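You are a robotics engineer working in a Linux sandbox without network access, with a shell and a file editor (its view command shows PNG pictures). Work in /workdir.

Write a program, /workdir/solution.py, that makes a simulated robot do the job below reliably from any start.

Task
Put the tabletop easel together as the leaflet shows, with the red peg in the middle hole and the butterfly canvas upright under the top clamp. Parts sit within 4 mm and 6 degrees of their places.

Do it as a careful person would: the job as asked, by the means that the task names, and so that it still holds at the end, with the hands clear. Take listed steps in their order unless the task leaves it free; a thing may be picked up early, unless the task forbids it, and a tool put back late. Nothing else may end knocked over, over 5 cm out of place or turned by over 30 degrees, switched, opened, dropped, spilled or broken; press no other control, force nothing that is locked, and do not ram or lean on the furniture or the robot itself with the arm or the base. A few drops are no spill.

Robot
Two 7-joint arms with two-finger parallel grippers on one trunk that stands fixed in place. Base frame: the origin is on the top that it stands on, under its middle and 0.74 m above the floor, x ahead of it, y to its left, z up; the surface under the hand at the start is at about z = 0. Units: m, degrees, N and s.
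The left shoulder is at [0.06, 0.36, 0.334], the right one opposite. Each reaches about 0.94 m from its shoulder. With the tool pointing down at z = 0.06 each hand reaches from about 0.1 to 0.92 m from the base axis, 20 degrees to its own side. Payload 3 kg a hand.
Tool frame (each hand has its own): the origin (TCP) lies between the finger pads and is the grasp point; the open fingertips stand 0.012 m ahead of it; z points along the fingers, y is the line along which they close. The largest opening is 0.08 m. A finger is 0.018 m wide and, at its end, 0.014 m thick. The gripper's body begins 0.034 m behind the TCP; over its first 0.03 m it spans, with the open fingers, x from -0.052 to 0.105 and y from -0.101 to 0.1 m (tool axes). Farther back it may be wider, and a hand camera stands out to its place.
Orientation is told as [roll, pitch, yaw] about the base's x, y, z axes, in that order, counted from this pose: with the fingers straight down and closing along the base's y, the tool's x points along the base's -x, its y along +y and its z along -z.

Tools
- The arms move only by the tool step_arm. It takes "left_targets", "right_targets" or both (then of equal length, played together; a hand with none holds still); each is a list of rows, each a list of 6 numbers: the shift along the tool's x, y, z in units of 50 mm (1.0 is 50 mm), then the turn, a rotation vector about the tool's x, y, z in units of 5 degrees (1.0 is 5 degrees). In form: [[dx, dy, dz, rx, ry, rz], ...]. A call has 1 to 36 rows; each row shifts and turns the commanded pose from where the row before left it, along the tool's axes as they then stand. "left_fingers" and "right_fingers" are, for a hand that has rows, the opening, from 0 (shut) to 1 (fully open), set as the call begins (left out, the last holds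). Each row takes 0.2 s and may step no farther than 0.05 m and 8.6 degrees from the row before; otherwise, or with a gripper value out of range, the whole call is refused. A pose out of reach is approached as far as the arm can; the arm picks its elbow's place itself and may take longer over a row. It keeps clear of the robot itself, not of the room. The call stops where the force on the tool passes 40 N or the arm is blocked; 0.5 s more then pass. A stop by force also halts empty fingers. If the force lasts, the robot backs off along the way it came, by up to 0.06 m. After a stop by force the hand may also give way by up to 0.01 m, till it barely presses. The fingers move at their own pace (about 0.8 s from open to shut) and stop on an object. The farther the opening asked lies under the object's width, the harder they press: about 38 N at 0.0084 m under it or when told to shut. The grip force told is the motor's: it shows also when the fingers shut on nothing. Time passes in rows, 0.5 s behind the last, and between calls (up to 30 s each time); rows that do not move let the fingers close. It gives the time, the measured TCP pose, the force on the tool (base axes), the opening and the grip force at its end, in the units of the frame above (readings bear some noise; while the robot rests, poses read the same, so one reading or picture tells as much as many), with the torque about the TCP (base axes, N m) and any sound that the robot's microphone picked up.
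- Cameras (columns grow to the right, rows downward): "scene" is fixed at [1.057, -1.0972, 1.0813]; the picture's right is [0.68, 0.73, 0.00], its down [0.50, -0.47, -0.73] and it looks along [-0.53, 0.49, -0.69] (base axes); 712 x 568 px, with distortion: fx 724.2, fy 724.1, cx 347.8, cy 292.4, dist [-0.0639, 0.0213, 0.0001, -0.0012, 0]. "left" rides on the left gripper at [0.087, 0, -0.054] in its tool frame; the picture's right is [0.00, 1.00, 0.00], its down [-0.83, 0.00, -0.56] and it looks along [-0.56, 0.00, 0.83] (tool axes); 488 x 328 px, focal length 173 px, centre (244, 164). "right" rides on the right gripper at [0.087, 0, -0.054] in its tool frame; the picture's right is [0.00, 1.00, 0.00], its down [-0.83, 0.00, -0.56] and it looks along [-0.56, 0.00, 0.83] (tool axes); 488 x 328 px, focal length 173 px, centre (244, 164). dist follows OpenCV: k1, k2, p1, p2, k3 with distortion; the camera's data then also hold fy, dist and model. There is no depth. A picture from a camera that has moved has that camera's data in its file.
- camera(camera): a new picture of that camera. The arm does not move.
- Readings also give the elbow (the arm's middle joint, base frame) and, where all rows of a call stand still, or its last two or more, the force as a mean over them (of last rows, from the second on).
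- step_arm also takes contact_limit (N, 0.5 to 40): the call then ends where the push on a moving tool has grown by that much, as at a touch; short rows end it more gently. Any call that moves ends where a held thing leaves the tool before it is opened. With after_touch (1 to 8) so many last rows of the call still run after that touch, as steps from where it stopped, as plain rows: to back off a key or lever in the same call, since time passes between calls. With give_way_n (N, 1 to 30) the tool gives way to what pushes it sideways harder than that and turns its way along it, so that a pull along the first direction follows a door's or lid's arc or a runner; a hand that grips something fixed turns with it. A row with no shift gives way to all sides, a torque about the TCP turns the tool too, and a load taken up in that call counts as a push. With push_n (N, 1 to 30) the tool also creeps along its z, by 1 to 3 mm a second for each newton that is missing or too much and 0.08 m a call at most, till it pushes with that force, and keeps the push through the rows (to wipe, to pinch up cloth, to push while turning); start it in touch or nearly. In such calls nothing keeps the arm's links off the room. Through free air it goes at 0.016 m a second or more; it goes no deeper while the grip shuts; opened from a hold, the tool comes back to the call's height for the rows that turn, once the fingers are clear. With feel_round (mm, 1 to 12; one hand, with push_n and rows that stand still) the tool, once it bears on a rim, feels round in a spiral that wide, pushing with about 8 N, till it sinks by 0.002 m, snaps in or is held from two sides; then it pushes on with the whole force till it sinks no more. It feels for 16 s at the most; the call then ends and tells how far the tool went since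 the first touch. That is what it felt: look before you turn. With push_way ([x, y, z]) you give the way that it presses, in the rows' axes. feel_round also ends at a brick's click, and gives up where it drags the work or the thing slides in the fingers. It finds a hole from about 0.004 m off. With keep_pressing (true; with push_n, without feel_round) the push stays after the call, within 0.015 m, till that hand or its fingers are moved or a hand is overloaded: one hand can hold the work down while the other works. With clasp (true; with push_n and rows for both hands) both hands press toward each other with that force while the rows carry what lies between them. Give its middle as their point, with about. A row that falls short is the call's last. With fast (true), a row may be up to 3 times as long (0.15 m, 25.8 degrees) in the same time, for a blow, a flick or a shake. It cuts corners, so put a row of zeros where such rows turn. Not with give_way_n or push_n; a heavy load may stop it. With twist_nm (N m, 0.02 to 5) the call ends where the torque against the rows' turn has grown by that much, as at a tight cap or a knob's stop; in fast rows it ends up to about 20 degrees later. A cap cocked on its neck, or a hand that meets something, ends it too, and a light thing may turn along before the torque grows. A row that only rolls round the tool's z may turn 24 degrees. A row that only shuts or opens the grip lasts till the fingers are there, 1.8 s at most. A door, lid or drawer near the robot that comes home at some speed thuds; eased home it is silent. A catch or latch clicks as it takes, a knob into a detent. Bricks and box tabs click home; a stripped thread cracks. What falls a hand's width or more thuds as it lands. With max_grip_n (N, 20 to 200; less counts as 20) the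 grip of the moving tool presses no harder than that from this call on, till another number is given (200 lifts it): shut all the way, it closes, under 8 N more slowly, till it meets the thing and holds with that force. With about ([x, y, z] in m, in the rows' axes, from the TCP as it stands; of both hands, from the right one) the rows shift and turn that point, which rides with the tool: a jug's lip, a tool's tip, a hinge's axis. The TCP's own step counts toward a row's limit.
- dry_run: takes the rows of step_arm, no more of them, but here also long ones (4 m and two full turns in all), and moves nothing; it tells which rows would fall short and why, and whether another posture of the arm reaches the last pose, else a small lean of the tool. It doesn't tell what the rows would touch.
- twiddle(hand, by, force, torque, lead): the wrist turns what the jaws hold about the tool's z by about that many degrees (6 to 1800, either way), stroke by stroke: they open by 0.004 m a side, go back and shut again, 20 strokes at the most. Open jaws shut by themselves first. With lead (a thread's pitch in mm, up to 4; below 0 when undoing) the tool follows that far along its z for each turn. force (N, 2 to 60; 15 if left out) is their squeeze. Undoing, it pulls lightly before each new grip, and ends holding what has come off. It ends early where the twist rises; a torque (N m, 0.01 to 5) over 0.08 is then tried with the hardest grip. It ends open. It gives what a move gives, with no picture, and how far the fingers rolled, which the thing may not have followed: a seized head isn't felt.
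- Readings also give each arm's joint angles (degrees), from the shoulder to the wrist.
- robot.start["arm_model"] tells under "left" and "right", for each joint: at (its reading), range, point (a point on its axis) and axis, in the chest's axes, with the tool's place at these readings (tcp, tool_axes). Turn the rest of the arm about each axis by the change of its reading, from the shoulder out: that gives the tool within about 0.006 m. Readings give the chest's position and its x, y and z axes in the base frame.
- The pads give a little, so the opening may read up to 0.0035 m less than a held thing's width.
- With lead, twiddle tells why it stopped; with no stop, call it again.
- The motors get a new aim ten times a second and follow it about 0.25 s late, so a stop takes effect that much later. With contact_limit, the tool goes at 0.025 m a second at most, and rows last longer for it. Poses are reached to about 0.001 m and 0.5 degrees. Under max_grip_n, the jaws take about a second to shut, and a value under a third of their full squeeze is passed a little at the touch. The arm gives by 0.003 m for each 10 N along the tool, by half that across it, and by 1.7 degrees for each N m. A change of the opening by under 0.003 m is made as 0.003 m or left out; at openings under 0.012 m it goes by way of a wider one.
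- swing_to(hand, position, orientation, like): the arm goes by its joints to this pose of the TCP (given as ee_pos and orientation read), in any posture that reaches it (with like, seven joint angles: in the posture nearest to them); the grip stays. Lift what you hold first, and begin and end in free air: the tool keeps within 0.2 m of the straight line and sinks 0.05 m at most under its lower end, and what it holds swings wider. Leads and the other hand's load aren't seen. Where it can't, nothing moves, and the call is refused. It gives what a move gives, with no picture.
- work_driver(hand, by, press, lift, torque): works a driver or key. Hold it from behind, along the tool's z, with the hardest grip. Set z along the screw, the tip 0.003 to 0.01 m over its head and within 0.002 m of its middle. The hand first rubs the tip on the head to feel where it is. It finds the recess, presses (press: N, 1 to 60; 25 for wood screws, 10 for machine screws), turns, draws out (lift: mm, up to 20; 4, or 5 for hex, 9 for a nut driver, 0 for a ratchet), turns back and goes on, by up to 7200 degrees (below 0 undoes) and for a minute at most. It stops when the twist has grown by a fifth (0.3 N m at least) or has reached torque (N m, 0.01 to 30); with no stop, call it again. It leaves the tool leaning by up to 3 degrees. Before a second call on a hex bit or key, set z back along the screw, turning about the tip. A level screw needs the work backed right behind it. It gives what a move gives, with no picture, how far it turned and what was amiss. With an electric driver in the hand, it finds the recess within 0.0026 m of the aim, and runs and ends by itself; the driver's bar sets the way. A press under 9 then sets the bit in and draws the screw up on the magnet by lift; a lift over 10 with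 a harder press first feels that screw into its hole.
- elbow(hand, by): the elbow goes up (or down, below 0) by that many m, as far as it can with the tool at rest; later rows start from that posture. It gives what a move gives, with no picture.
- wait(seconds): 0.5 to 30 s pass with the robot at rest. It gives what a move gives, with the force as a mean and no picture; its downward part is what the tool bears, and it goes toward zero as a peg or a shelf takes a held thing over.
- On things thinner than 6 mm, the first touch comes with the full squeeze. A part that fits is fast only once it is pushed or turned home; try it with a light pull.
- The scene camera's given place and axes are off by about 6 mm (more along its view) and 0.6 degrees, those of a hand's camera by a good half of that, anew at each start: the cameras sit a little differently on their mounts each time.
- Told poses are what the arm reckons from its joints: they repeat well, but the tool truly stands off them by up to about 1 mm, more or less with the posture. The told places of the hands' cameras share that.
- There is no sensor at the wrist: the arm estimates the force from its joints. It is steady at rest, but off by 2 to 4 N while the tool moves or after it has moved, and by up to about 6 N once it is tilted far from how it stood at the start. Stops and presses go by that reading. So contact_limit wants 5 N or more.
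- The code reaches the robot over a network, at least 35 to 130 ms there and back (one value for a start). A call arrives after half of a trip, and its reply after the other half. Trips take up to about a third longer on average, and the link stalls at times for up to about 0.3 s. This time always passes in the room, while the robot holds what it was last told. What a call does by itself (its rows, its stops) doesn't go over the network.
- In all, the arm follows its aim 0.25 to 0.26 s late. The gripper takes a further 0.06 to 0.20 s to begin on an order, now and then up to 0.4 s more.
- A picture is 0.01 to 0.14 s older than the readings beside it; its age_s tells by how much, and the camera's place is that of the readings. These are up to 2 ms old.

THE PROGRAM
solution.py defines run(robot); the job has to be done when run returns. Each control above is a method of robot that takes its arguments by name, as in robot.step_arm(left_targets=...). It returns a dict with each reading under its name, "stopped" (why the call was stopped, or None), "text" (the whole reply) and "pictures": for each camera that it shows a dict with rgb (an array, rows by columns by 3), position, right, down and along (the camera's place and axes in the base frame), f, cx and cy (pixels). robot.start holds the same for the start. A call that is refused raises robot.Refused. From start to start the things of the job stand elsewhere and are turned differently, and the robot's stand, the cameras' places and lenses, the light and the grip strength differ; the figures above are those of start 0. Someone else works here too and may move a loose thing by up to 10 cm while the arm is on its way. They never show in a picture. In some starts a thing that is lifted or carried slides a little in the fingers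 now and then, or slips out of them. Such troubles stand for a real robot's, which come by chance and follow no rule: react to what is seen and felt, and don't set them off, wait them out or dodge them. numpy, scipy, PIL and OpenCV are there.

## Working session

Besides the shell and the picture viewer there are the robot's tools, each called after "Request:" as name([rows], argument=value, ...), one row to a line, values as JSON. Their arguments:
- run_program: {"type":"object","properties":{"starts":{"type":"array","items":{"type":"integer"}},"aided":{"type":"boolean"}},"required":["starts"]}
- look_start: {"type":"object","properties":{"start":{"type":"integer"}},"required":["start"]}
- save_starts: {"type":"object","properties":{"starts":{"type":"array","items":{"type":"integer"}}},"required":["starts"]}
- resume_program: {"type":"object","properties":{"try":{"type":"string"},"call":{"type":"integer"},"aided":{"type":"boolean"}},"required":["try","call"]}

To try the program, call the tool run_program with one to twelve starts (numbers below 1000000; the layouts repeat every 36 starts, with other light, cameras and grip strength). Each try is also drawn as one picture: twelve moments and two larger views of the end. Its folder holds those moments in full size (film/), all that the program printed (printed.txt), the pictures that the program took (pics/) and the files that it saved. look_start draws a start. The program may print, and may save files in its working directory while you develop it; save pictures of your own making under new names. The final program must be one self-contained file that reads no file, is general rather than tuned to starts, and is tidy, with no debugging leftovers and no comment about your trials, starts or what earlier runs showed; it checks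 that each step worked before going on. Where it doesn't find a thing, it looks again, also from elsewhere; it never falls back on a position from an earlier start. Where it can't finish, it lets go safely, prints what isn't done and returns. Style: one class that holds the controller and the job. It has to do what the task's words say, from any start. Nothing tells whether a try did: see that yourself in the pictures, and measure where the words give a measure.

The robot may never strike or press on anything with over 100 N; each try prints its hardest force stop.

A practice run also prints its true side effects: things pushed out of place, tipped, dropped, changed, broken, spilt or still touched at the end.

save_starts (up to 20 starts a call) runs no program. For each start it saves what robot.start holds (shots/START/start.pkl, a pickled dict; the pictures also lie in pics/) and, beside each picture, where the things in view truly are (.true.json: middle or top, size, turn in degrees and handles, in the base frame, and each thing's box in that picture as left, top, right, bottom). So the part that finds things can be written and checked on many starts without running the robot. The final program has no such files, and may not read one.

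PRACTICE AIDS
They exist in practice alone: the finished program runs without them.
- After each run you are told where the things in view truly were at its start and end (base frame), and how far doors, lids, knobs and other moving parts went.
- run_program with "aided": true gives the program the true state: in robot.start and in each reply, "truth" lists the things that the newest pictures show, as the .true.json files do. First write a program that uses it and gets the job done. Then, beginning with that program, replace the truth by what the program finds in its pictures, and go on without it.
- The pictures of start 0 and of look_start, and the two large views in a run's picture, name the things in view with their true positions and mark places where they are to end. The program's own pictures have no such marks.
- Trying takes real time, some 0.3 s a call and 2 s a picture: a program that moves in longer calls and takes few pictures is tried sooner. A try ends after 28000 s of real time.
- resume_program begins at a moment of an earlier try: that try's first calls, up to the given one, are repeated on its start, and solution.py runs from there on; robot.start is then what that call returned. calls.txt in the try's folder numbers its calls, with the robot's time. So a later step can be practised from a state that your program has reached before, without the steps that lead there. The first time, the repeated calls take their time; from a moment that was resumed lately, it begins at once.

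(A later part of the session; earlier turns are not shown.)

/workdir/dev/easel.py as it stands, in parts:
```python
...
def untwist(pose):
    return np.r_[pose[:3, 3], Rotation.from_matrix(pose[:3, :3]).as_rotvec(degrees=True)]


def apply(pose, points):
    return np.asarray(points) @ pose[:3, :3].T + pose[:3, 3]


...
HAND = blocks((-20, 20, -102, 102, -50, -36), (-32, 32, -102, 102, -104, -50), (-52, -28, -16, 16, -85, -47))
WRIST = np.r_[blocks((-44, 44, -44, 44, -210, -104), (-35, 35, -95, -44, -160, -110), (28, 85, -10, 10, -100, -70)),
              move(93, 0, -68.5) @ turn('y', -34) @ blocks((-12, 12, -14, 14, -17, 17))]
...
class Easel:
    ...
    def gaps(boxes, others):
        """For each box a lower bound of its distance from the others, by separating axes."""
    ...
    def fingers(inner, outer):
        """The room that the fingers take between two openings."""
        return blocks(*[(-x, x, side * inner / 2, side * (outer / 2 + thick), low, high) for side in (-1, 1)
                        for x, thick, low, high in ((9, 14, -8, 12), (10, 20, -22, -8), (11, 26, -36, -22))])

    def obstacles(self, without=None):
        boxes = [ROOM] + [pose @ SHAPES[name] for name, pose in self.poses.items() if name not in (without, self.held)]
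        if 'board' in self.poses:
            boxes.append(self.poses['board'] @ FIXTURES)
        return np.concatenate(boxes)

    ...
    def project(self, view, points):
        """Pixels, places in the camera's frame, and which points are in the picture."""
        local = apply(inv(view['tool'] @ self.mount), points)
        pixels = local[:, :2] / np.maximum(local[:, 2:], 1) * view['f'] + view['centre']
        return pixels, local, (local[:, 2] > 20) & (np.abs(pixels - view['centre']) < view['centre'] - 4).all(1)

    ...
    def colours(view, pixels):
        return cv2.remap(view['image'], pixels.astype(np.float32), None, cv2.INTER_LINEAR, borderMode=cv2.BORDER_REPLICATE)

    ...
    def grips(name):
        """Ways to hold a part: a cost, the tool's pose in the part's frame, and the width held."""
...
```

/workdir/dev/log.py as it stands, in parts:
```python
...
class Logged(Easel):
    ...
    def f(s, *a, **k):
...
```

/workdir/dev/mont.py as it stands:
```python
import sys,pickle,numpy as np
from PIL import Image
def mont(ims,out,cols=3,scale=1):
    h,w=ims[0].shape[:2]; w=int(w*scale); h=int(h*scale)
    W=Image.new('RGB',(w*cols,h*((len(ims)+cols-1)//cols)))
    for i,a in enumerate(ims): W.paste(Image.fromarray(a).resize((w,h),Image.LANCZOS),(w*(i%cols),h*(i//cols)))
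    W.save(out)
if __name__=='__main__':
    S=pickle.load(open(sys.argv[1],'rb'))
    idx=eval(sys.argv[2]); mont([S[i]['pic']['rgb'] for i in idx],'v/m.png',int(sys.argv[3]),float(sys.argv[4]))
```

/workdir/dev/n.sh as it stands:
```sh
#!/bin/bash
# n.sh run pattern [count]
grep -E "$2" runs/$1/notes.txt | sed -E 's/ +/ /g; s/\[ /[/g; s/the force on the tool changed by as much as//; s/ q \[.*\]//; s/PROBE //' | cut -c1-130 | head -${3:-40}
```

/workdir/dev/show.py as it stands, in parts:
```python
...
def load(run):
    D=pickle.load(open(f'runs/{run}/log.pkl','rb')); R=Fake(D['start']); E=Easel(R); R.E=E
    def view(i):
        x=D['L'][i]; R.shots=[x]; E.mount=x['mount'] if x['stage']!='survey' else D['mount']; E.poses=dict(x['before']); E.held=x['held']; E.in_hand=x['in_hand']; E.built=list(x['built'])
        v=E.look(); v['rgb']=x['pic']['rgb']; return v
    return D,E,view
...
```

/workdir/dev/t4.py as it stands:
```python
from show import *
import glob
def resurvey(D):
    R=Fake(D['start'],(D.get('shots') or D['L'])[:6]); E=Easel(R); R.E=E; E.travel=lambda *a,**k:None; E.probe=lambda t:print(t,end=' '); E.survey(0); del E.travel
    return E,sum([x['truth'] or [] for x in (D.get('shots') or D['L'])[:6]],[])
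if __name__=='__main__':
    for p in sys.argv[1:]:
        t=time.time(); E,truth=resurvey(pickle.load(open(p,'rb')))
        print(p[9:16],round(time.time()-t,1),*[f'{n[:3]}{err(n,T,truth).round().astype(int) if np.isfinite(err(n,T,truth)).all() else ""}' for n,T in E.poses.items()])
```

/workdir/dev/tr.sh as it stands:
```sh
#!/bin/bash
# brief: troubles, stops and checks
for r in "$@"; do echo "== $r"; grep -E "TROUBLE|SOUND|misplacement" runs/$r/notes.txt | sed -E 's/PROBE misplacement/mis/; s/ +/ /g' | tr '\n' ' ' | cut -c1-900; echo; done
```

```bash
cd /workdir; dev/tr.sh 026_start6{1,2,3,4,6,8,9} 026_start70 026_start71; dev/n.sh 026_start60 "grip|TROUBLE" 8
```

```text
== 026_start61
[63 release mast] mis mast 0.27 0.76 [89 put peg] TROUBLE the peg did not go into its place [103 release peg] mis peg 0.06 0.65 [124 release ledge] mis ledge 0.17 0.82 [134 take canvas] TROUBLE the canvas slipped out of the fingers [187 release canvas] mis canvas 0.25 0.83 [199 take clamp] TROUBLE the clamp slipped out of the fingers [237 release clamp] mis clamp 0.14 0.57 [244 inspect] mis mast 0.11 0.63 [244 inspect] mis peg 0.10 0.55 [244 inspect] mis ledge 0.35 0.70 [244 inspect] mis canvas 0.16 0.76 [244 inspect] mis clamp 0.11 0.75 

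== 026_start62
[60 release mast] mis mast 0.30 0.72 [84 put peg] TROUBLE the peg did not go into its place [94 put peg] TROUBLE the peg did not go into its place [133 release peg] mis peg 0.17 0.62 [156 release ledge] mis ledge 0.18 0.67 [176 release canvas] mis canvas 0.25 0.83 [202 release clamp] mis clamp 0.21 0.55 [209 inspect] mis mast 0.21 0.49 [209 inspect] mis peg 0.07 0.52 [209 inspect] mis ledge 0.27 0.58 [209 inspect] mis canvas 0.29 0.60 [209 inspect] mis clamp 0.20 0.65 

== 026_start63
[61 put mast] TROUBLE the mast did not go into its place [75 release mast] mis mast 0.46 0.78 [103 release peg] mis peg 0.16 0.60 [124 put ledge] TROUBLE the ledge did not go into its place [136 release ledge] mis ledge 0.29 0.83 [156 release canvas] mis canvas 0.48 0.79 [180 release clamp] mis clamp 0.15 0.71 [187 inspect] mis mast 0.10 0.64 [187 inspect] mis peg 0.21 0.55 [187 inspect] mis ledge 0.32 0.69 [187 inspect] mis canvas 0.24 0.70 [187 inspect] mis clamp 0.08 0.61 

== 026_start64
[61 put mast] TROUBLE the mast did not go into its place [75 release mast] mis mast 0.17 0.76 [103 release peg] mis peg 0.12 0.67 [125 release ledge] mis ledge 0.15 0.75 [149 release canvas] mis canvas 0.20 0.70 [172 release clamp] mis clamp 0.15 0.84 [179 inspect] mis mast 0.23 0.72 [179 inspect] mis peg 0.19 0.63 [179 inspect] mis ledge 0.26 0.70 [179 inspect] mis canvas 0.19 0.72 [179 inspect] mis clamp 0.08 0.71 

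== 026_start66
[22 take foot] TROUBLE the foot is not where it was [81 release mast] mis mast 0.19 0.77 [110 release peg] mis peg 0.07 0.59 [132 put ledge] TROUBLE the ledge did not go into its place [144 put ledge] TROUBLE the ledge did not go into its place [172 release ledge] mis ledge 0.31 0.84 [194 release canvas] mis canvas 0.34 0.82 [217 release clamp] mis clamp 0.16 0.68 [224 inspect] mis mast 0.06 0.70 [224 inspect] mis peg 0.02 0.55 [224 inspect] mis ledge 0.24 0.61 [224 inspect] mis canvas 0.31 0.53 [224 inspect] mis clamp 0.11 0.67 

== 026_start68
[60 put mast] TROUBLE the mast did not go into its place [74 release mast] mis mast 0.35 0.67 [102 release peg] mis peg 0.21 0.61 [125 release ledge] mis ledge 0.23 0.81 [146 release canvas] mis canvas 0.27 0.85 [170 release clamp] mis clamp 0.07 0.71 [177 inspect] mis mast 0.30 0.70 [177 inspect] mis peg 0.12 0.58 [177 inspect] mis ledge 0.31 0.69 [177 inspect] mis canvas 0.37 0.70 [177 inspect] mis clamp 0.09 0.69 

== 026_start69
[63 release mast] mis mast 0.10 0.79 [91 release peg] mis peg 0.16 0.58 [111 put ledge] TROUBLE the ledge did not go into its place [124 release ledge] mis ledge 0.18 0.81 [136 put canvas] SOUND heard: thud [136 put canvas] TROUBLE the canvas slipped out of the fingers [173 release canvas] mis canvas 0.35 0.82 [197 release clamp] mis clamp 0.17 0.61 [204 inspect] mis mast 0.12 0.69 [204 inspect] mis peg 0.11 0.56 [204 inspect] mis ledge 0.27 0.61 [204 inspect] mis canvas 0.17 0.63 [204 inspect] mis clamp 0.11 0.64 

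== 026_start70
[63 release mast] mis mast 0.41 0.78 [90 release peg] mis peg 0.08 0.64 [112 release ledge] mis ledge 0.23 0.69 [124 put canvas] SOUND heard: thud [124 put canvas] TROUBLE the canvas slipped out of the fingers [158 find canvas] TROUBLE the canvas is not to be found 

== 026_start71
[64 release mast] mis mast 0.20 0.62 [93 release peg] mis peg 0.15 0.68 [104 take ledge] TROUBLE the ledge slipped out of the fingers [142 release ledge] mis ledge 0.13 0.80 [165 release canvas] mis canvas 0.28 0.78 [189 release clamp] mis clamp 0.17 0.55 [196 inspect] mis mast 0.21 0.65 [196 inspect] mis peg 0.10 0.58 [196 inspect] mis ledge 0.28 0.68 [196 inspect] mis canvas 0.17 0.73 [196 inspect] mis clamp 0.15 0.72 

[18 pick_up foot] grip plan_placing [0. 25. 50. 114. -114. 24.] 56 78 [-35. 10. -14. 142. 9. 52. 5.] 0
[34 pick_up mast] grip plan_placing [0. 2. 276. 105. 105. -36.] 24 46 [38. 30. 11. 121. -22. 82. -7.] 0
[61 pick_up peg] grip plan_placing 0
[61 pick_up peg] grip plan_parking 0
[61 pick_up peg] TROUBLE the peg lies where it cannot be gripped
[92 pick_up peg] grip plan_placing 0
[92 pick_up peg] grip plan_parking 0
[92 pick_up peg] TROUBLE the peg lies where it cannot be gripped
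```

```bash
cd /workdir; python3 dev/show.py 026_start60 "[3,4,5]" 3 1.3 && echo ok
```

```text
ok
```

View /workdir/v/m.png

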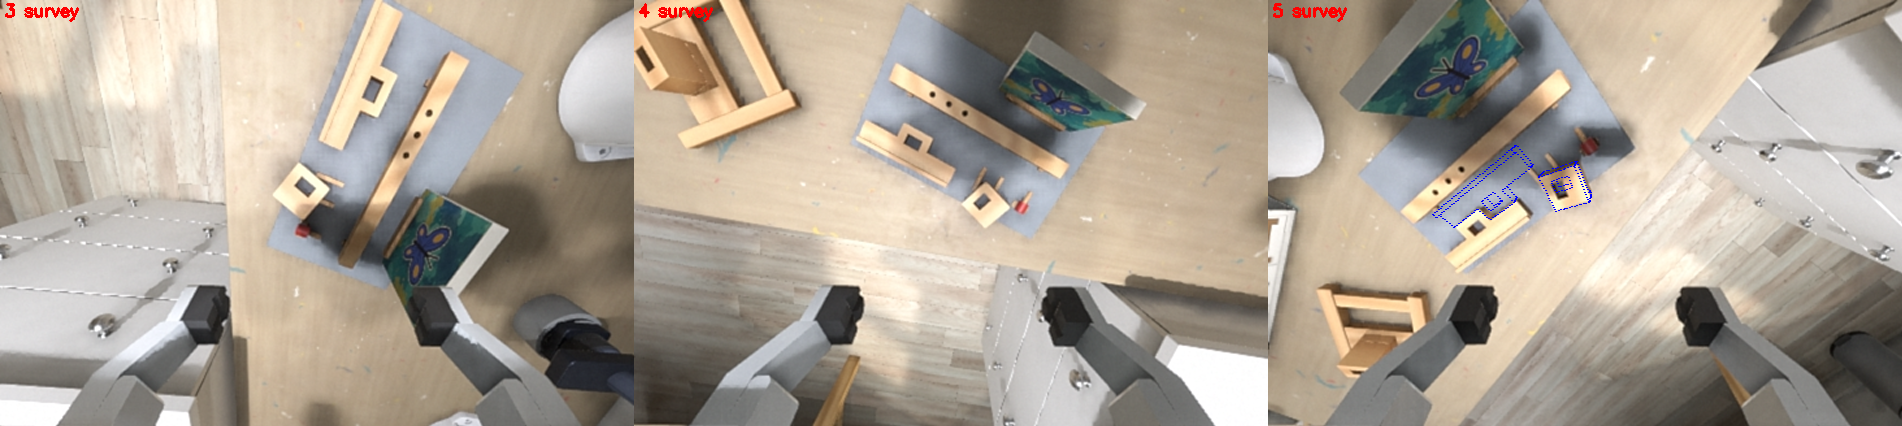

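```bash
cd /workdir; cat > dev/t25.py <<'E'
from show import *
D,E,view=load('026_start60'); E.__dict__.update(D['snaps'][61]); B=E.poses['board']
for n in E.poses:
    if n!='leaflet': print(n,untwist(inv(B)@E.poses[n]).round(1))
ob=E.obstacles('peg')
for c,g,w in E.grips('peg'):
    t=np.array([E.poses['peg']@g])
    print(untwist(g).round(), E.gaps(t[:,None]@np.r_[E.fingers(w,w+12),HAND,WRIST],ob).min(0).round(1))
E
python3 dev/t25.py; grep -n "PROBE\|mount" runs/026_start60/notes.txt | head -12
```

```text
board [ 0.  0.  0. -0.  0. -0.]
foot [-428.  -180.7   -1.5   -0.2    0.1  118.2]
canvas [60.6 81.5  5.6  0.5  0.1  0.1]
mast [-445.9 -189.8   25.5   -7.7  -12.6  117.4]
ledge [-80.2 -55.2   6.3   0.5  -0.2  -0. ]
clamp [ 57.4 -82.9  12.7  -1.4 -10.8  72.6]
peg [120.3 -55.   15.    0.   -0.   -0.5]
[   0.  -16.    8. -113.  113.   25.] [ 0.3 20.  31.9 -8.2 -9.5  2.8 13.5 23.2 32.2 56.6 81.  34.  26.7]
[   0.  -16.    9. -113.  113.   25.] [ 1.2 21.  30.3 -8.2 -8.6  3.8 14.5 24.2 33.2 57.6 81.1 34.1 27.7]
[   0.  -16.    8. -116.  116.   21.] [ 0.9 20.9 30.9 -8.2 -8.9  4.2 16.  27.1 31.1 62.9 78.1 33.1 35.8]
[   0.  -16.    9. -116.  116.   21.] [ 1.8 21.8 31.4 -8.2 -8.   5.2 17.  28.1 32.1 63.9 78.2 33.3 36.8]
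[   0.  -16.    8. -119.  119.   16.] [ 1.3 21.3 30.6 -8.2 -8.2  5.5 18.2 30.6 40.4 68.5 75.2 33.6 38.1]
[   0.  -16.    9. -119.  119.   16.] [ 2.3 22.3 30.7 -8.2 -7.2  6.5 19.2 31.6 30.6 69.5 75.3 34.6 38.3]
1:[18 search] PROBE found 0.74
2:[18 search] PROBE found 0.80
7:[18 search] PROBE found 0.79
12:[18 search] PROBE found 0.75
13:[18 search] PROBE found 0.67
14:[18 survey] PROBE survey 0.72
15:[18 survey] mount [ 85.7  -1.3 -49.8 -27.  -27.3  86.9]
31:[31 stand_foot] PROBE lower -4 [ 0.1 -0.5 -0.2] True
48:[51 measure_load] PROBE load 0.74 0.73
49:[51 measure_load] PROBE slid [ 0.3 -0.7  0.6 -0.1 -0.2  0.1] 0.74
54:[53 put mast] PROBE depth 3.2
58:[56 put mast] PROBE lower 26.825086290912132 [-0.4  1.  26.3] False
```

```bash
cd /workdir; for r in 63 64 68 65; do echo == $r; dev/n.sh 026_start$r "^\[(5[0-9]|60|6[4-9]|70) (put mast|measure_load)" 24 | grep -v BEGIN | cut -c1-110 | head -22; done
```

```text
== 63
[53 measure_load] load 0.71 0.72
[53 measure_load] slid [0.7 -0.5 0.2 -0.2 -0.5 0.1] 0.71
[53 put mast] fit v [13] 0.64 foot [-2.5 -0.9 -0.1 0. 0. 0.1]
[54 put mast] slide err [-0.1 -0.3 -0.1 -0.1 -0.2 0. ] F [3.2, -1.6, 0.6] w 23.6 
[55 put mast] STOP row 13 :  [3.3, -1.0, 2.1] w 23.6 36.8 at [434. -697. 333.] t 90.1
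[55 put mast] slide err [-0.2 0. -0. -0. -0.1 0.1] F [3.3, -1.0, 2.1] w 23.6 STOPPED
[55 put mast] depth 4.4
[56 put mast] slide err [-0.9 -0.1 -0.7 0.1 0.2 -0.2] F [2.5, -0.5, 3.7] w 23.6 
[57 put mast] slide err [-1.2 0.7 -2.6 0.1 -0.2 -0.4] F [3.2, -2.0, 8.9] w 23.6 
[58 put mast] STOP row 3 :  [3.1, -0.5, 1.9] w 23.6 36.7 at [383. -773. 336.] t 96.9
[58 put mast] slide err [0.7 0.9 -0.3 0.3 -0.1 -0.4] F [3.1, -0.5, 1.9] w 23.6 STOPPED
[58 put mast] lower 25.63737125295077 [-3. -1.2 39.7] True
[59 put mast] STOP row 3 :  [3.0, -0.2, 1.3] w 23.6 37.5 at [383. -773. 337.] t 98.2
[59 put mast] slide err [0.4 0.7 -0.2 0.1 -0. -0.3] F [3.0, -0.2, 1.3] w 23.6 STOPPED
[59 put mast] lower 25.63737125295077 [-2.5 -1. 39.7] True
[60 put mast] STOP row 5 :  [3.5, -0.8, 0.5] w 23.6 37.0 at [383. -773. 336.] t 99.7
[60 put mast] slide err [0.5 0.7 -0.4 0.2 -0. -0.1] F [3.5, -0.8, 0.5] w 23.6 STOPPED
[60 put mast] lower 25.63737125295077 [-2. -0.8 39.7] True
[65 measure_load] load 0.69 0.69
[65 measure_load] slid [0.2 0. -0. 0.1 0.3 -0. ] 0.69
[65 put mast] fit v [15] 0.65 foot [-0.5 -0.2 -0.1 0. -0. -0.2]
[65 put mast] refit v [15] 0.65 foot [-0.5 -0.2 -0.1 0. -0. -0.3]
== 64
[53 measure_load] load 0.68 0.71
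[53 measure_load] slid [0.3 -0.3 0.1 -0.2 -0.4 0.1] 0.68
[53 put mast] fit v [13] 0.67 foot [0.3 -0.4 -0.1 0. -0. 0.5]
[54 put mast] slide err [0.6 0.2 0.2 0.2 0.1 0.2] F [-0.3, 2.2, -0.7] w 23.7 
[55 put mast] STOP row 11 :  [0.9, 2.0, -1.0] w 23.7 33.3 at [387. -696. 335.] t 89.1
[55 put mast] slide err [-0.2 -0.8 0.2 -0.1 0.2 -0.1] F [0.9, 2.0, -1.0] w 23.7 STOPPED
[55 put mast] depth 2.3
[56 put mast] slide err [0.3 0.4 -0.7 -0.1 0.3 0. ] F [0.0, 0.6, 0.0] w 23.7 
[57 put mast] slide err [-1.1 0.7 -1.6 0.1 -0.1 -0.3] F [3.7, -0.3, 4.7] w 23.7 
[58 put mast] STOP row 3 :  [2.6, 0.8, -1.7] w 23.7 33.3 at [336. -772. 338.] t 95.9
[58 put mast] slide err [0.1 0.3 -0.1 0. 0. -0.2] F [2.6, 0.8, -1.7] w 23.7 STOPPED
[58 put mast] lower 27.728173775311916 [-1.8 -1.1 40.7] True
[59 put mast] STOP row 4 :  [2.1, 1.5, -2.5] w 23.7 33.2 at [336. -771. 338.] t 97.2
[59 put mast] slide err [-0.1 0.4 0.2 0.1 0. -0.2] F [2.1, 1.5, -2.5] w 23.7 STOPPED
[59 put mast] lower 27.728173775311916 [-2.1 -1.3 40.4] True
[60 put mast] STOP row 5 :  [2.1, 0.3, -1.1] w 23.7 32.9 at [336. -772. 338.] t 98.7
[60 put mast] slide err [0.3 0. -0.2 -0.1 -0.1 -0.2] F [2.1, 0.3, -1.1] w 23.7 STOPPED
[60 put mast] lower 27.728173775311916 [-1.7 -1.3 40.4] True
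[65 measure_load] load 0.70 0.72
[65 measure_load] slid [0.5 0. -0.2 -0.2 0.3 0.2] 0.70
[65 put mast] fit v [15] 0.66 foot [-1. -0.2 -0.2 0. -0. -0.1]
[65 put mast] refit v [15] 0.67 foot [-0.8 -0.6 -0.2 -0. -0. -0.5]
== 68
[52 measure_load] load 0.69 0.69
[52 measure_load] slid [0.5 -0.4 0.6 -0.1 -0.3 0.1] 0.69
[52 put mast] fit v [13] 0.68 foot [-1.4 -0.8 -0.1 0. -0. 0.5]
[53 put mast] slide err [0.5 0.1 0.1 -0. -0.1 0. ] F [-1.0, 2.3, -2.6] w 23.6 
[54 put mast] STOP row 10 :  [0.2, 1.2, -0.3] w 23.6 34.1 at [438. -695. 335.] t 85.5
[54 put mast] slide err [-0.7 -0.3 0.2 0. -0.1 0.2] F [0.2, 1.2, -0.3] w 23.6 STOPPED
[54 put mast] depth 2.8
[55 put mast] slide err [0.3 0.3 -0.2 -0.3 0.2 0.3] F [-1.1, -1.4, -3.5] w 23.6 
[56 put mast] slide err [-1.5 0.5 -2.2 0.1 -0.1 -0.2] F [2.5, 2.5, 2.9] w 23.6 
[57 put mast] STOP row 3 :  [1.7, 1.6, -1.5] w 23.6 34.3 at [387. -771. 338.] t 92.2
[57 put mast] slide err [0.3 0.5 -0.2 0. -0.1 -0.2] F [1.7, 1.6, -1.5] w 23.6 STOPPED
[57 put mast] lower 27.249229837126094 [-1.5 -1.8 41.1] True
[58 put mast] STOP row 3 :  [2.0, 1.5, -1.5] w 23.6 33.8 at [387. -770. 338.] t 93.5
[58 put mast] slide err [-0.1 0.8 0.2 0.2 -0. -0.1] F [2.0, 1.5, -1.5] w 23.6 STOPPED
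[58 put mast] lower 27.249229837126094 [-1.7 -1.9 41.1] True
[59 put mast] STOP row 5 :  [0.5, 1.8, -1.9] w 23.6 33.9 at [387. -770. 338.] t 95.0
[59 put mast] slide err [-0.1 0.5 0. -0. -0. -0. ] F [0.5, 1.8, -1.9] w 23.6 STOPPED
[59 put mast] lower 27.249229837126094 [-1. -1.8 41. ] True
[60 put mast] slide err [-0.2 -0.3 0.3 0.1 -0. -0.1] F [0.7, 0.9, -1.6] w 23.6 
[60 put mast] TROUBLE the mast did not go into its place
[64 measure_load] load 0.67 0.68
[64 measure_load] slid [0.3 0.1 -0.2 -0.1 0.5 0.1] 0.67
== 65
[67 put mast] slide err [-0.4 -0.2 -0.1 -0.1 -0. -0. ] F [-0.6, 2.9, -1.4] w 23.7 
```

```bash
cd /workdir; for r in runs/023* runs/026*; do echo -n "${r:5:3}_${r: -2} "; grep -E "put mast\] (PROBE depth|PROBE lower 2|PROBE lower 1|TROUBLE)" $r/notes.txt | sed -E 's/.*depth/d/; s/.*lower [0-9.]+ //; s/.*TROUBLE.*/FAIL/; s/ +/ /g; s/False//; s/True/T/' | tr '\n' ' '; echo; done | cut -c1-150;  dev/n.sh 026_start67 "^\[(5[0-9]|6[0-3]) (put mast|measure_load)" 24 | cut -c1-110
```

```text
023_48 d 2.0 [-1.7 -1.2 27.6]  
023_49 FAIL d 3.6 [-0.3 0.4 25.9]  
023_50 d 2.0 [-1.8 -1.7 27.7]  
023_51 d 3.1 [-1. -3.5 40.6] T [-0.8 -3.4 40.5] T [-0.8 -3.3 40.6] T FAIL d 2.4 [-0.4 -1. 27.3]  
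023_54 d 2.9 [-2.2 -1.7 40.8] T [-2.3 -1.8 40.7] T [-1.4 -1.5 40.7] T FAIL d 2.7 [-2.2 -2.3 27.6]  
023_56 d 2.2 [ 0.1 0.1 28.2]  
026_60 d 3.2 [-0.4 1. 26.3]  
026_61 d 2.5 [-0.7 -0.7 27.3]  
026_62 d 1.6 [-1.2 -2.5 28.2]  
026_63 d 4.4 [-3. -1.2 39.7] T [-2.5 -1. 39.7] T [-2. -0.8 39.7] T FAIL d 3.7 [-0.3 -1. 26. ]  
026_64 d 2.3 [-1.8 -1.1 40.7] T [-2.1 -1.3 40.4] T [-1.7 -1.3 40.4] T FAIL d 2.3 [-1.2 -0.6 27.3]  
026_65 d 2.6 [-0.5 -1.1 27.1]  
026_66 d 2.2 [-1.1 -1.7 27.4]  
026_67 d 2.2 [ 0. -1.3 28. ]  
026_68 d 2.8 [-1.5 -1.8 41.1] T [-1.7 -1.9 41.1] T [-1. -1.8 41. ] T FAIL d 2.3 [-0.5 -1.2 27. ]  
026_69 d 2.7 [-1.4 -0.3 27.3]  
026_70 d 2.2 [-1.2 -0.4 27.9]  
026_71 d 1.5 [-2.1 -2.5 28. ]  
[50 put mast] slide err [-0.2 0.2 -0.6 -0. 0. -0. ] F [1.2, 0.5, 0.4] w 23.6 
[55 measure_load] load 0.67 0.67
[55 measure_load] slid [0.1 -1.2 0.1 -0.2 -0.2 0.1] 0.67
[55 put mast] fit v [13] 0.72 foot [0.8 1.4 0. 0. -0. -0.3]
[56 put mast] slide err [-0.2 0.2 0.5 -0. -0.1 0.2] F [0.6, 0.5, 0.1] w 23.6 
[57 put mast] STOP row 10 :  [1.0, -1.1, 1.2] w 23.6 26.8 at [405. -700. 335.] t 91.3
[57 put mast] slide err [0.2 -0.6 -0.1 -0.1 -0.1 0.2] F [1.0, -1.1, 1.2] w 23.6 STOPPED
[57 put mast] depth 2.2
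[58 put mast] slide err [-0.4 0. -0.4 -0.1 0. 0.1] F [1.6, -1.5, -0.3] w 23.6 
[59 put mast] slide err [0.3 0.6 -0. 0.1 -0.1 0. ] F [-0.7, -1.1, -0.3] w 23.6 
[60 put mast] slide err [0.2 0.3 -0.2 0.1 -0.2 -0. ] F [-1.5, -1.1, 1.7] w 23.6 
[60 put mast] lower 27.829538257098307 [0. -1.3 28. ] False
[61 put mast] slide err [0.2 0. 0.2 0.1 -0. -0.1] F [-0.8, -1.2, 0.6] w 23.6 
[61 put mast] lower 8 [-1. -0.1 7.7] False
[62 put mast] STOP row 8 :  [-0.5, -1.9, 2.2] w 23.6 27.1 at [351. -770. 298.] t 102.8
[62 put mast] slide err [0.5 0.3 -0.4 0. 0.2 -0.1] F [-0.5, -1.9, 2.2] w 23.6 STOPPED
[62 put mast] lower -9 [-0.3 1.4 1. ] True
```

```bash
cd /workdir; for r in runs/026*; do echo -n "${r: -2} "; grep -E "put ledge\] (PROBE lower|TROUBLE)" $r/notes.txt | sed -E 's/.*lower ([0-9.-]{1,3})[0-9.]* /\1/; s/.*TROUBLE.*/FAIL/; s/ +/ /g; s/False//; s/True/T/' | tr '\n' ' '; echo; done | cut -c1-230; dev/n.sh 026_start66 "^\[1[23][0-9] (put ledge|measure_load)" 20 | cut -c1-110
```

```text
60 
61 185[ -1.2 0. 185.6]  5[0.5 0.1 5.3]  -8[ 0.7 -0. -0.6] T 
62 185[ -1.2 0.3 185.2]  5[-1.6 0.4 4.8]  -8[-1.4 0.3 -1.3] T 
63 185[ 0.4 -0.2 185.8]  5[-1.7 0.5 5. ]  -8[-1.4 0.1 -4.9] T FAIL 185[ -1. 0.9 186.1]  5[1. 1.7 5. ]  -8[ 0.3 0.5 -2.3] T 
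64 185[ -0.4 -0.4 185.2]  5[-1.2 -0.3 5.1]  -8[-0.7 -0.7 -1.7] T 
65 185[ 0.8 -0.7 185.4]  5[-0.1 -0.2 5.3]  -8[-0.5 -0.2 -1.5] T 
66 185[ 0. -0.2 186.5]  5[ 1. -0.9 5.5]  -8[ 0.6 -0.9 -5.1]  FAIL 185[ 0.1 0.7 186. ]  5[-0.1 0.7 5. ]  -8[-0.9 0.4 -5.4] T FAIL 185[ 0.4 0.6 185.9]  5[-2.8 -0.2 5.2]  -8[-1.6 0.1 -2. ] T 
67 185[ -1.2 -0.1 185.5]  5[ 1.9 -0.7 5.4]  -8[ 1.5 -1.2 -3.8] T 
68 185[ -0.5 0.9 185.4]  5[0.1 0.7 5.7]  -8[ 0.5 0.7 -1. ] T 
69 185[ -0.3 -0. 185.4]  5[ 0.9 -0.4 4.6]  -8[ 0.8 -0.5 -4.9] T FAIL 185[ 0.2 0.3 184.9]  5[-0.3 1.2 4.7]  -8[-0.6 1.2 -2. ] T 
70 185[ -0.3 -0.1 184.7]  5[-0.1 0.1 6.6]  -8[-0.6 0.7 -0.3] T 
71 185[ -0.8 0.2 184.7]  5[-0.2 -0.4 7.4]  -8[-0.6 -0.6 -1.6] T 
[121 put ledge] BEGIN
[125 measure_load] load 0.65 0.66
[125 measure_load] slid [-0.1 -1.2 0.2 -0.2 -0.2 0.3] 0.65
[125 put ledge] fit v [32] 0.65 foot+mast+peg [-1.2 -1.8 0.1 -0.1 0. 0.1]
[125 put ledge] fit v [32] 0.68 mast+peg [0. -0. -0. -0. 0. 0.1]
[126 put ledge] slide err [0.3 0.4 0.2 0. 0. 0.1] F [-1.5, -1.1, 1.4] w 31.7 
[127 put ledge] slide err [0.4 0.1 -0.5 0. 0. 0.1] F [-1.5, -2.6, 0.6] w 31.7 
[127 put ledge] lower 185.5 [0. -0.2 186.5] False
[129 put ledge] slide err [0.6 0.7 0.3 0.1 0. 0.1] F [-1.6, -3.1, 1.8] w 31.7 
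[129 put ledge] lower 5 [1. -0.9 5.5] False
[130 put ledge] slide err [1.5 0.7 -1. 0.1 0.2 -0. ] F [-0.9, -2.9, 6.3] w 31.7 
[130 put ledge] lower -8 [0.6 -0.9 -5.1] False
[132 put ledge] slide err [0.3 -0.5 2. -0.1 -0.1 -0. ] F [-2.3, -1.3, 0.3] w 31.7 
[132 put ledge] TROUBLE the ledge did not go into its place
[133 put ledge] BEGIN
[134 put ledge] slide err [0.6 -0.2 1.4 -0. -0.2 -0.1] F [-0.2, -2.0, -1.3] w 31.7 
[137 measure_load] load 0.60 0.64
[137 measure_load] slid [0.3 -0.1 -0.2 0. 2. -0.3] 0.60
[137 put ledge] fit v [34] 0.62 foot+mast+peg [0.4 -0.5 0.4 -0.1 0.2 -0.5]
[137 put ledge] refit v [34] 0.63 foot+mast+peg [0.4 -0.4 0.3 -0.1 0.2 -0.5]
```

```bash
cd /workdir; dev/n.sh 026_start62 "^\[([789][0-9]|12[0-9]) (put peg|measure_load)" 60 | grep -v "slide err"| cut -c1-110; dev/n.sh 026_start61 "^\[([789][0-9]) (put peg|measure_load)" 60 | grep -v "slide err"| cut -c1-110; cat dev/t12.py dev/t16.py
```

```text
[71 put peg] BEGIN
[78 measure_load] slid [0. -1.2 0.2 0. 0.2 0. ] 0.45
[78 put peg] fit v [18] 0.65 foot+mast [0.5 -0.1 0.4 0.1 0.1 -0.3]
[78 put peg] fit v [18] 0.81 mast [-0.1 0. 0.1 -0.4 0.2 0.4]
[80 put peg] fit v [19] 0.62 mast [0.1 -0. 0.3 0. 0.1 -0. ]
[83 put peg] fit v [20] 0.27 foot+mast [-1.5 -2.5 0.9 1.1 -0.2 -1.2]
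[83 put peg] tip [0.7 8.3 0.5] 0.27
[84 put peg] TROUBLE the peg did not go into its place
[85 put peg] BEGIN
[88 measure_load] slid [0. -0.2 0. 0. 0.3 0. ] 0.44
[88 put peg] fit v [22] 0.36 foot+mast [-0.9 1.8 0.4 -0.1 -0. 1.2]
[88 put peg] refit v [22] 0.71 foot+mast [1.1 8.8 0.7 0.2 -0. 0.7]
[88 put peg] fit v [22] 0.91 mast [0.1 -0. -0. 0. -0. 0.4]
[90 put peg] fit v [23] 0.60 mast [0.2 -0. -0.1 0. 0.1 -0. ]
[93 put peg] fit v [24] 0.28 foot+mast [0.5 -1.3 1.8 0.3 0.2 -0.7]
[93 put peg] tip [1.7 6.5 2. ] 0.28
[94 put peg] TROUBLE the peg did not go into its place
[123 measure_load] slid [0.1 -1.1 0.6 0. -0. 0. ] 0.59
[123 put peg] fit v [29] 0.66 foot+mast [-1.3 4.2 0. -0.1 -0.3 -0.8]
[123 put peg] refit v [29] 0.66 foot+mast [-1.3 4.2 0. -0.1 -0.3 -0.8]
[123 put peg] fit v [29] 0.86 mast [0. -0. 0. -0.1 0. 0.2]
[125 put peg] fit v [30] 0.50 mast [0.5 -0. 0.2 0. 0.2 -0. ]
[128 put peg] fit v [31] 0.48 foot+mast [0.7 -0.3 1.1 0. 0.3 -0.3]
[128 put peg] tip [-0.5 6.9 -1. ] 0.48
[76 put peg] BEGIN
[83 measure_load] slid [0.1 -0.7 0.6 0. 0.2 0. ] 0.62
[83 put peg] fit v [18] 0.71 foot+mast [-0.3 2.7 0.3 0.1 0.2 -0.3]
[83 put peg] fit v [18] 0.91 mast [0. 0. 0. -0.2 0.1 0.3]
[85 put peg] fit v [19] 0.57 mast [-0.3 -0. -0.3 0. 0. -0. ]
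[88 put peg] fit v [20] 0.33 foot+mast [-0.3 -1.7 1.8 1.1 -0.4 -1.2]
[88 put peg] tip [1.2 7.8 -0.4] 0.33
[89 put peg] TROUBLE the peg did not go into its place
[90 put peg] BEGIN
[93 measure_load] slid [0.2 -0.1 1. -0. 0.1 -0. ] 0.67
[93 put peg] fit v [22] 0.59 foot+mast [0.3 2.7 1.6 0. 0.1 0.7]
[93 put peg] refit v [22] 0.71 foot+mast [1.9 5.1 0.4 0.1 0.1 1.4]
[93 put peg] fit v [22] 0.93 mast [0. -0. 0. 0.2 -0.1 0. ]
[95 put peg] fit v [23] 0.62 mast [0.2 -0. -0.1 0. 0. -0. ]
[98 put peg] fit v [24] 0.51 foot+mast [0.2 0.3 -0.2 0.3 0.2 0.4]
[98 put peg] tip [0.3 6.5 0.6] 0.51
from show import *
for run in sys.argv[2:]:
    D=pickle.load(open(f'runs/{run}/log.pkl','rb')); n=sys.argv[1]
    for i,x in enumerate(D['L']):
        t=[a for a in x['truth'] or [] if a['name']==NAMES[n]]
        if x['stage'].endswith(n) and t and n in x.get('after',{}):
            T=x['after'][n]; e=err(n,T,x['truth']); print(run[-2:],i,x['stage'],'est-true in part frame',T[:3,:3].T@e[:3],round(e[3],1),t[0]['size'],t[0]['tilt'],round(np.degrees(np.arccos(T[2,2])),1))
from show import *
# true displacement in hand, per first held view
for run in sys.argv[1:]:
    D=pickle.load(open(f'runs/{run}/log.pkl','rb')); out=[]; seen=None
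    for x in D['L']:
        n=x['held']
        if n and n!=seen and x['truth']:
            T=x['tool']@x['in_hand']; e=err(n,T,x['truth']); t=[a for a in x['truth'] if a['name']==NAMES[n]]
            if t:
                tl=np.degrees(np.arccos(abs(T[2,1 if n=='peg' else 2]))); out.append(f"{n[:3]}{(-e[:3]).round().astype(int)}{t[0]['tilt']-tl:.0f}".replace('[ ','[').replace('  ',' '))
                F=x['read']['right_finger_force']
        seen=n
    if out: print(run[-2:],F,*out)
```

```bash
cd /workdir; python3 dev/t16.py $(cd runs; ls -d 026*) | cut -c1-150; python3 dev/show.py 026_start62 "[18,19,20,29,30,31]" 3 4 "(170,320,150,290)"
```

```text
60 24.5 mas[0 2 0]-0
61 36.3 mas[0 0 -1]-0 peg[-2 -2 -2]-1 led[0 0 0]-0 can[-1 -1 -1]0 cla[-1 -1 0]-2
62 30.0 mas[-1 1 -1]1 peg[-2 -3 -3]-1 peg[-1 -2 -2]1 led[0 0 -2]0 can[1 0 -1]0 cla[0 -1 -1]-2
63 37.1 mas[-2 -1 1]0 peg[-1 -1 1]0 led[-1 -1 1]-1 can[-1 -1 1]0 cla[0 -1 1]-0
64 32.5 mas[0 0 0]0 peg[-1 0 0]0 led[0 0 0]-0 can[-1 0 0]-0 cla[-1 0 -1]0
65 33.2 mas[0 1 -1]-0 peg[-1 0 0]0 led[1 0 0]-0 can[1 0 0]-0 cla[0 0 0]0
66 27.4 mas[0 0 -1]1 peg[0 -1 0]0 led[0 0 1]-0 led[-1 -1 1]-1 can[1 0 0]0 cla[0 -2 1]-1
67 26.7 mas[-1 0 -1]-0 peg[0 0 0]-1 led[0 0 -1]0 can[0 1 -1]-0 cla[0 1 -1]1
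68 34.3 mas[-1 -1 -2]-0 peg[0 0 -1]-1 led[0 -1 0]-0 can[-1 0 -1]-1 cla[0 -1 0]-2
69 24.5 mas[-1 -1 0]0 peg[1 0 1]0 led[0 -1 0]-0 can[-1 -1 1]0 cla[-1 0 0]-0
70 26.4 mas[-1 6 -1]0 peg[0 0 0]1 led[0 1 -1]1
71 36.0 mas[-1 0 -2]-0 peg[-2 1 -1]0 led[1 0 -1]-1 can[1 1 0]-0 cla[0 -1 -1]-0
```

View /workdir/v/m.png

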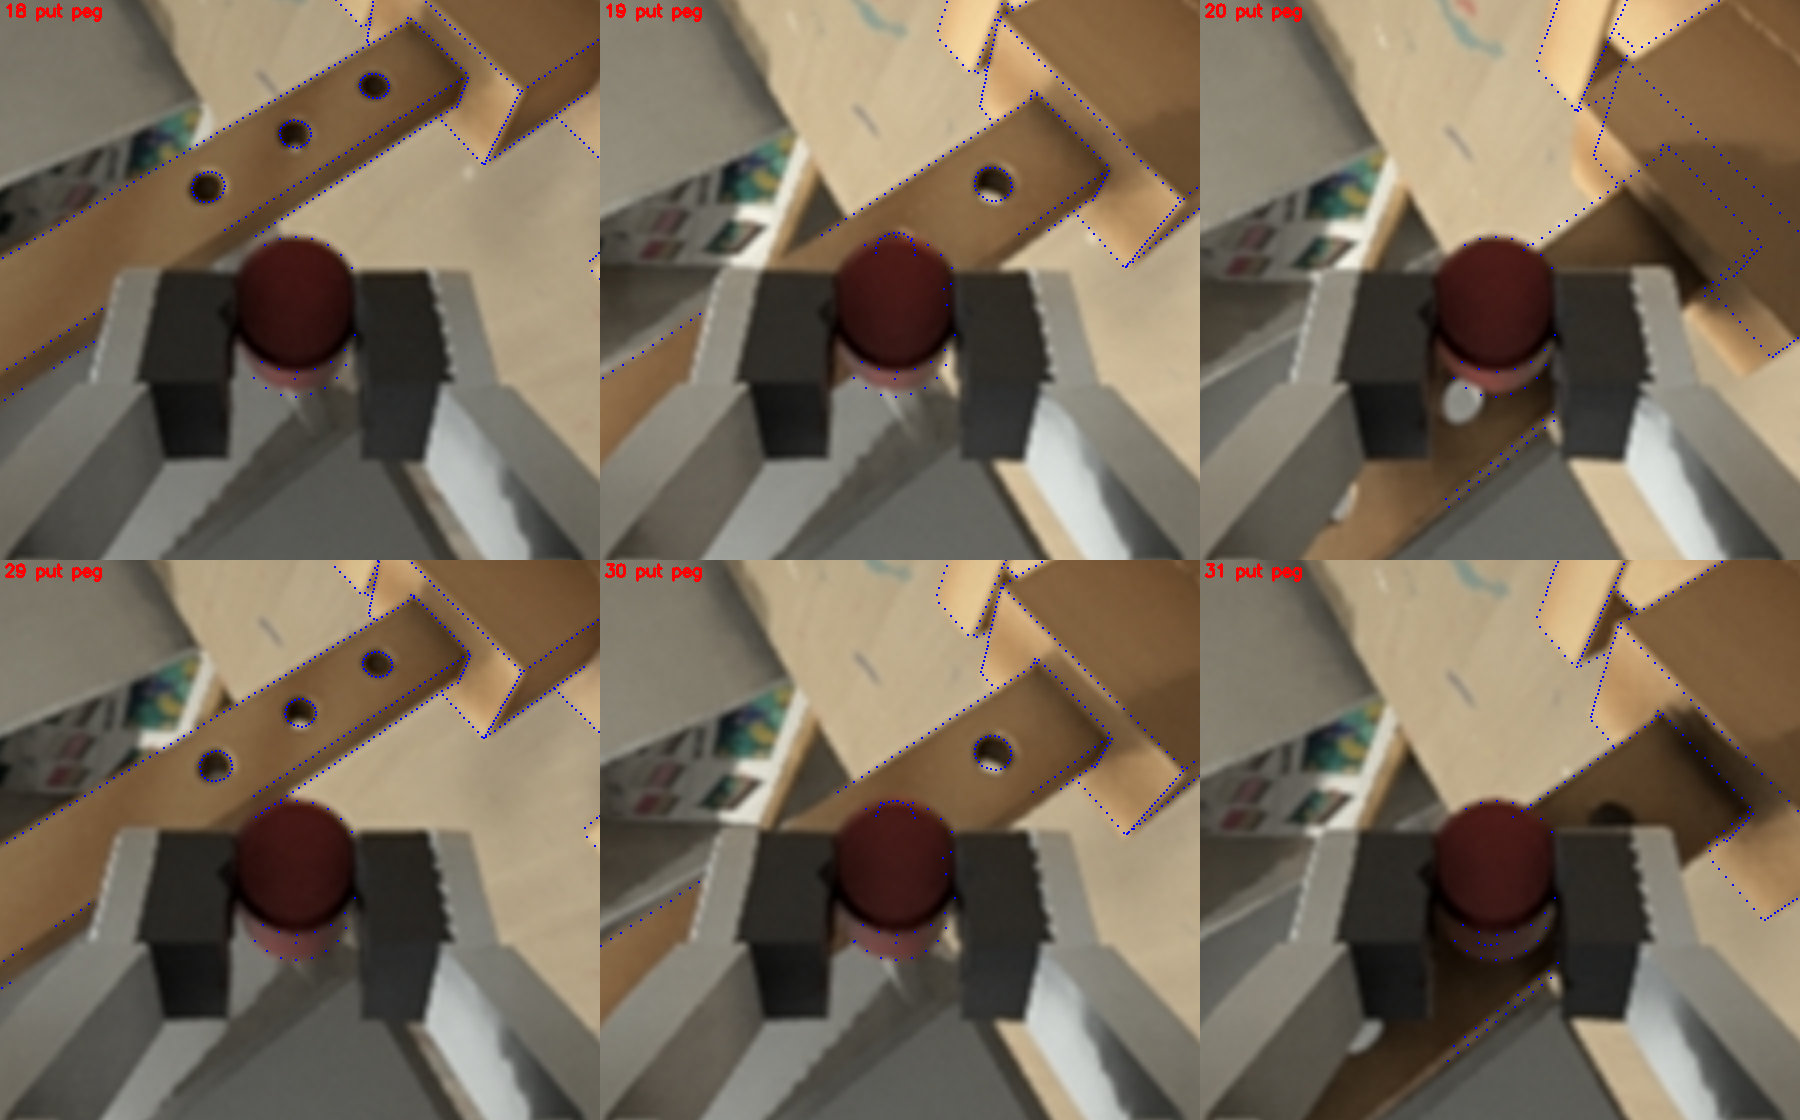

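```bash
cd /workdir; cat > dev/t26.py <<'E'
from show import *
ims=[]
for r in range(60,72):
    D,E,view=load(f'026_start{r}'); P=D['snaps'][min(D['snaps'])]['poses']['canvas']; v=view(5)
    g=np.stack(np.meshgrid(np.arange(-65,65,.65),[-8.5],np.arange(130,0,-.65),indexing='ij'),-1)[:,0].transpose(1,0,2)
    px=E.project(v,apply(P,g.reshape(-1,3)))[0].reshape(200,200,2); ims.append(E.colours(v,px).astype(np.uint8))
mont(ims,'v/m.png',6,1)
E
python3 dev/t26.py
```

```text
(no output)
```

View /workdir/v/m.png

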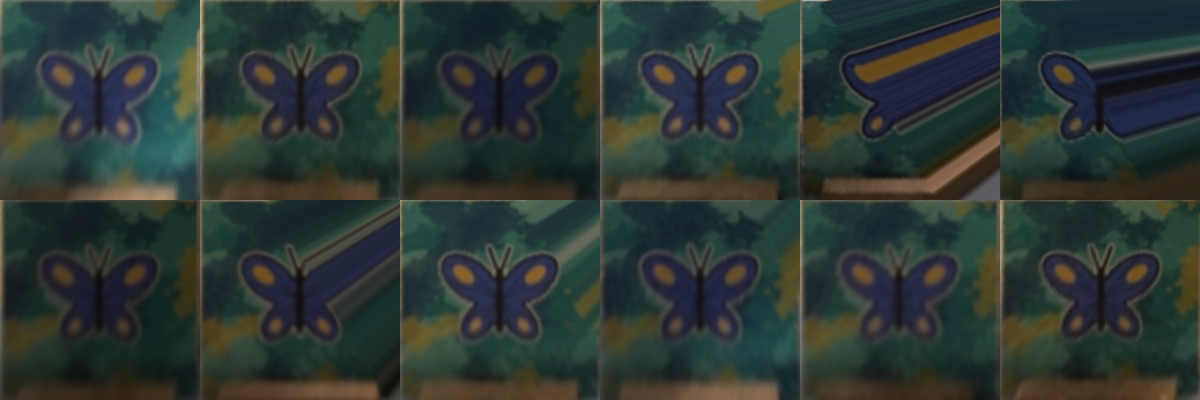

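```bash
cd /workdir; cat dev/t24.py; cat dev/off.py; python3 - <<'E'
import pickle,glob
for p in sorted(glob.glob('runs/02*/log.pkl')):
    D=pickle.load(open(p,'rb')); f=[(i,x['stage'][5:]) for i,x in enumerate(D['L']) if x['stage'].startswith('find')]
    if f and '060' not in p and 'start60' not in p: print(p[5:16],f[0],f[-1],len(f))
E
python3 dev/show.py 026_start70 "range(39,45)" 3 1.2
```

```text
from t4 import *
import os
from multiprocessing import Pool
def job(p):
    D=pickle.load(open(p,'rb')); shots=(D.get('shots') or D['L'])[:6]
    if len(shots)<6: return ''
    R=Fake(D['start'],shots); E=Easel(R); R.E=E; views=[E.look() for _ in range(6)]; truth=sum([x['truth'] or [] for x in shots],[]); out=[]
    for n in ('board','foot','leaflet','canvas','mast','ledge','clamp','peg'):
        G=E.sweep(views,n,RESTS[n],TABLE_BACK if n=='leaflet' else TABLE_TOP,12); r='-'
        for k,g in enumerate(G):
            e=err(n,g,truth)
            if np.isnan(e).any(): r='?'; break
            if n=='leaflet': e[:2]=(g[:2,1]@e[:2],0)
            if n in('board','canvas'): e[3]=(e[3]+90)%180-90
            if norm(e[:2])<10 and abs(e[3])<14:
                r=k
                if n in STEPS: E.poses[n]=g
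                break
        out.append(f'{r}')
    return p[14:16]+':'+','.join(out)
if __name__=='__main__':
    print(' '.join(Pool(2).map(job,sorted(glob.glob('runs/007*/survey.pkl')+glob.glob('runs/020*/log.pkl')))))
import sys,pickle,time,json; sys.path.insert(0,'/workdir/dev')
import easel
from easel import *
np.set_printoptions(suppress=True,linewidth=200,precision=1)
NAMES = {'foot': 'easel foot', 'mast': 'easel mast', 'peg': 'ledge peg', 'ledge': 'canvas ledge', 'canvas': 'butterfly canvas', 'clamp': 'top clamp', 'board': 'easel parts board', 'leaflet': 'easel leaflet'}
MID = {'foot': (0, 0, 35), 'mast': (0, 0, 145), 'peg': (0, 1, 0), 'ledge': (0, -8.5, 12.5), 'canvas': (0, 0, 65), 'clamp': (0, -8.5, 5.5), 'board': (0, 0, 10), 'leaflet': (0, 0, 133)}
def err(name, pose, truth):
    t = [x for x in truth if x['name'] == NAMES[name]]
    if not t: return np.full(4, np.nan)
    yaw = np.degrees(np.arctan2(pose[1, 0], pose[0, 0]))
    return np.r_[apply(pose, np.array(MID[name])) - np.multiply(t[0]['centre'], 1000), (yaw - t[0]['yaw'] + 180) % 360 - 180]
class Fake:
    def __init__(s,start,shots=()): s.start=start; s.shots=list(shots)
    def camera(s,camera):
        x=s.shots.pop(0); s.E.read(x['read']); return dict(pictures={'right':x['pic']})
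def surveyed(path):
    D=pickle.load(open(path,'rb')); R=Fake(D['start'],D['shots']); E=Easel(R); R.E=E
    E.travel=lambda *a,**k:None
    look=E.look
    E.survey(); del E.travel
    return E,sum([x['truth'] or [] for x in D['shots']],[])
if __name__=='__main__':
    out={}
    for s in range(36,48):
        t=time.time(); E,truth=surveyed(f'runs/007_start{s}/survey.pkl')
        print(s,round(time.time()-t,1),*[f'{n[:3]}{err(n,T,truth).round()}' for n,T in E.poses.items()])
        out[s]=E.poses
    pickle.dump(out,open('dev/poses.pkl','wb'))
020_start56 (26, 'ledge') (27, 'ledge') 2
023_start48 (32, 'canvas') (39, 'canvas') 8
023_start49 (14, 'mast') (43, 'clamp') 4
023_start50 (10, 'foot') (44, 'clamp') 4
023_start54 (10, 'foot') (117, 'clamp') 30
026_start61 (36, 'canvas') (57, 'clamp') 13
026_start65 (8, 'foot') (11, 'foot') 4
026_start66 (8, 'foot') (11, 'foot') 4
026_start69 (34, 'canvas') (37, 'canvas') 4
026_start70 (32, 'canvas') (41, 'canvas') 10
026_start71 (27, 'ledge') (30, 'ledge') 4Traceback (most recent call last):
  File "/workdir/dev/show.py", line 21, in <module>
    v=view(i); x=D['L'][i]; P={**x['before'],**({x['held']:x['tool']@x['in_hand']} if x['held'] else {}),**x.get('after',{})}; P.pop('leaflet',None)
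  File "/workdir/dev/show.py", line 6, in view
    x=D['L'][i]; R.shots=[x]; E.mount=x['mount'] if x['stage']!='survey' else D['mount']; E.poses=dict(x['before']); E.held=x['held']; E.in_hand=x['in_hand']; E.built=list(x['built'])
      ~~~~~~^^^
IndexError: list index out of range
```

View /workdir/v/m.png

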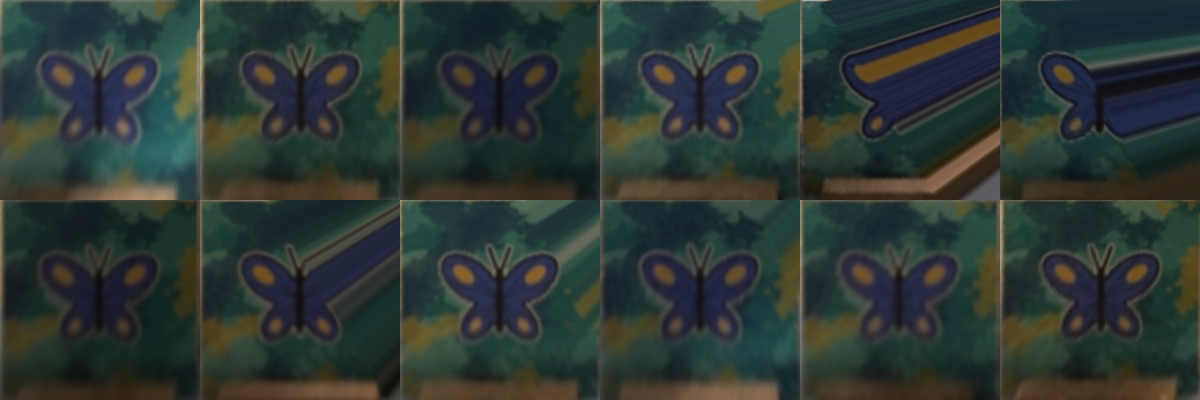

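```bash
cd /workdir; python3 dev/show.py 026_start70 "range(32,42)" 4 0.9; dev/n.sh 026_start70 "found" 9
```

```text
[18 search] found 0.66
[18 search] found 0.73
[18 search] found 0.73
[18 search] found 0.70
[18 search] found 0.68
[135 search] found 0.73
[142 search] found 0.35
[150 search] found 0.12
[158 search] found 0.11
```

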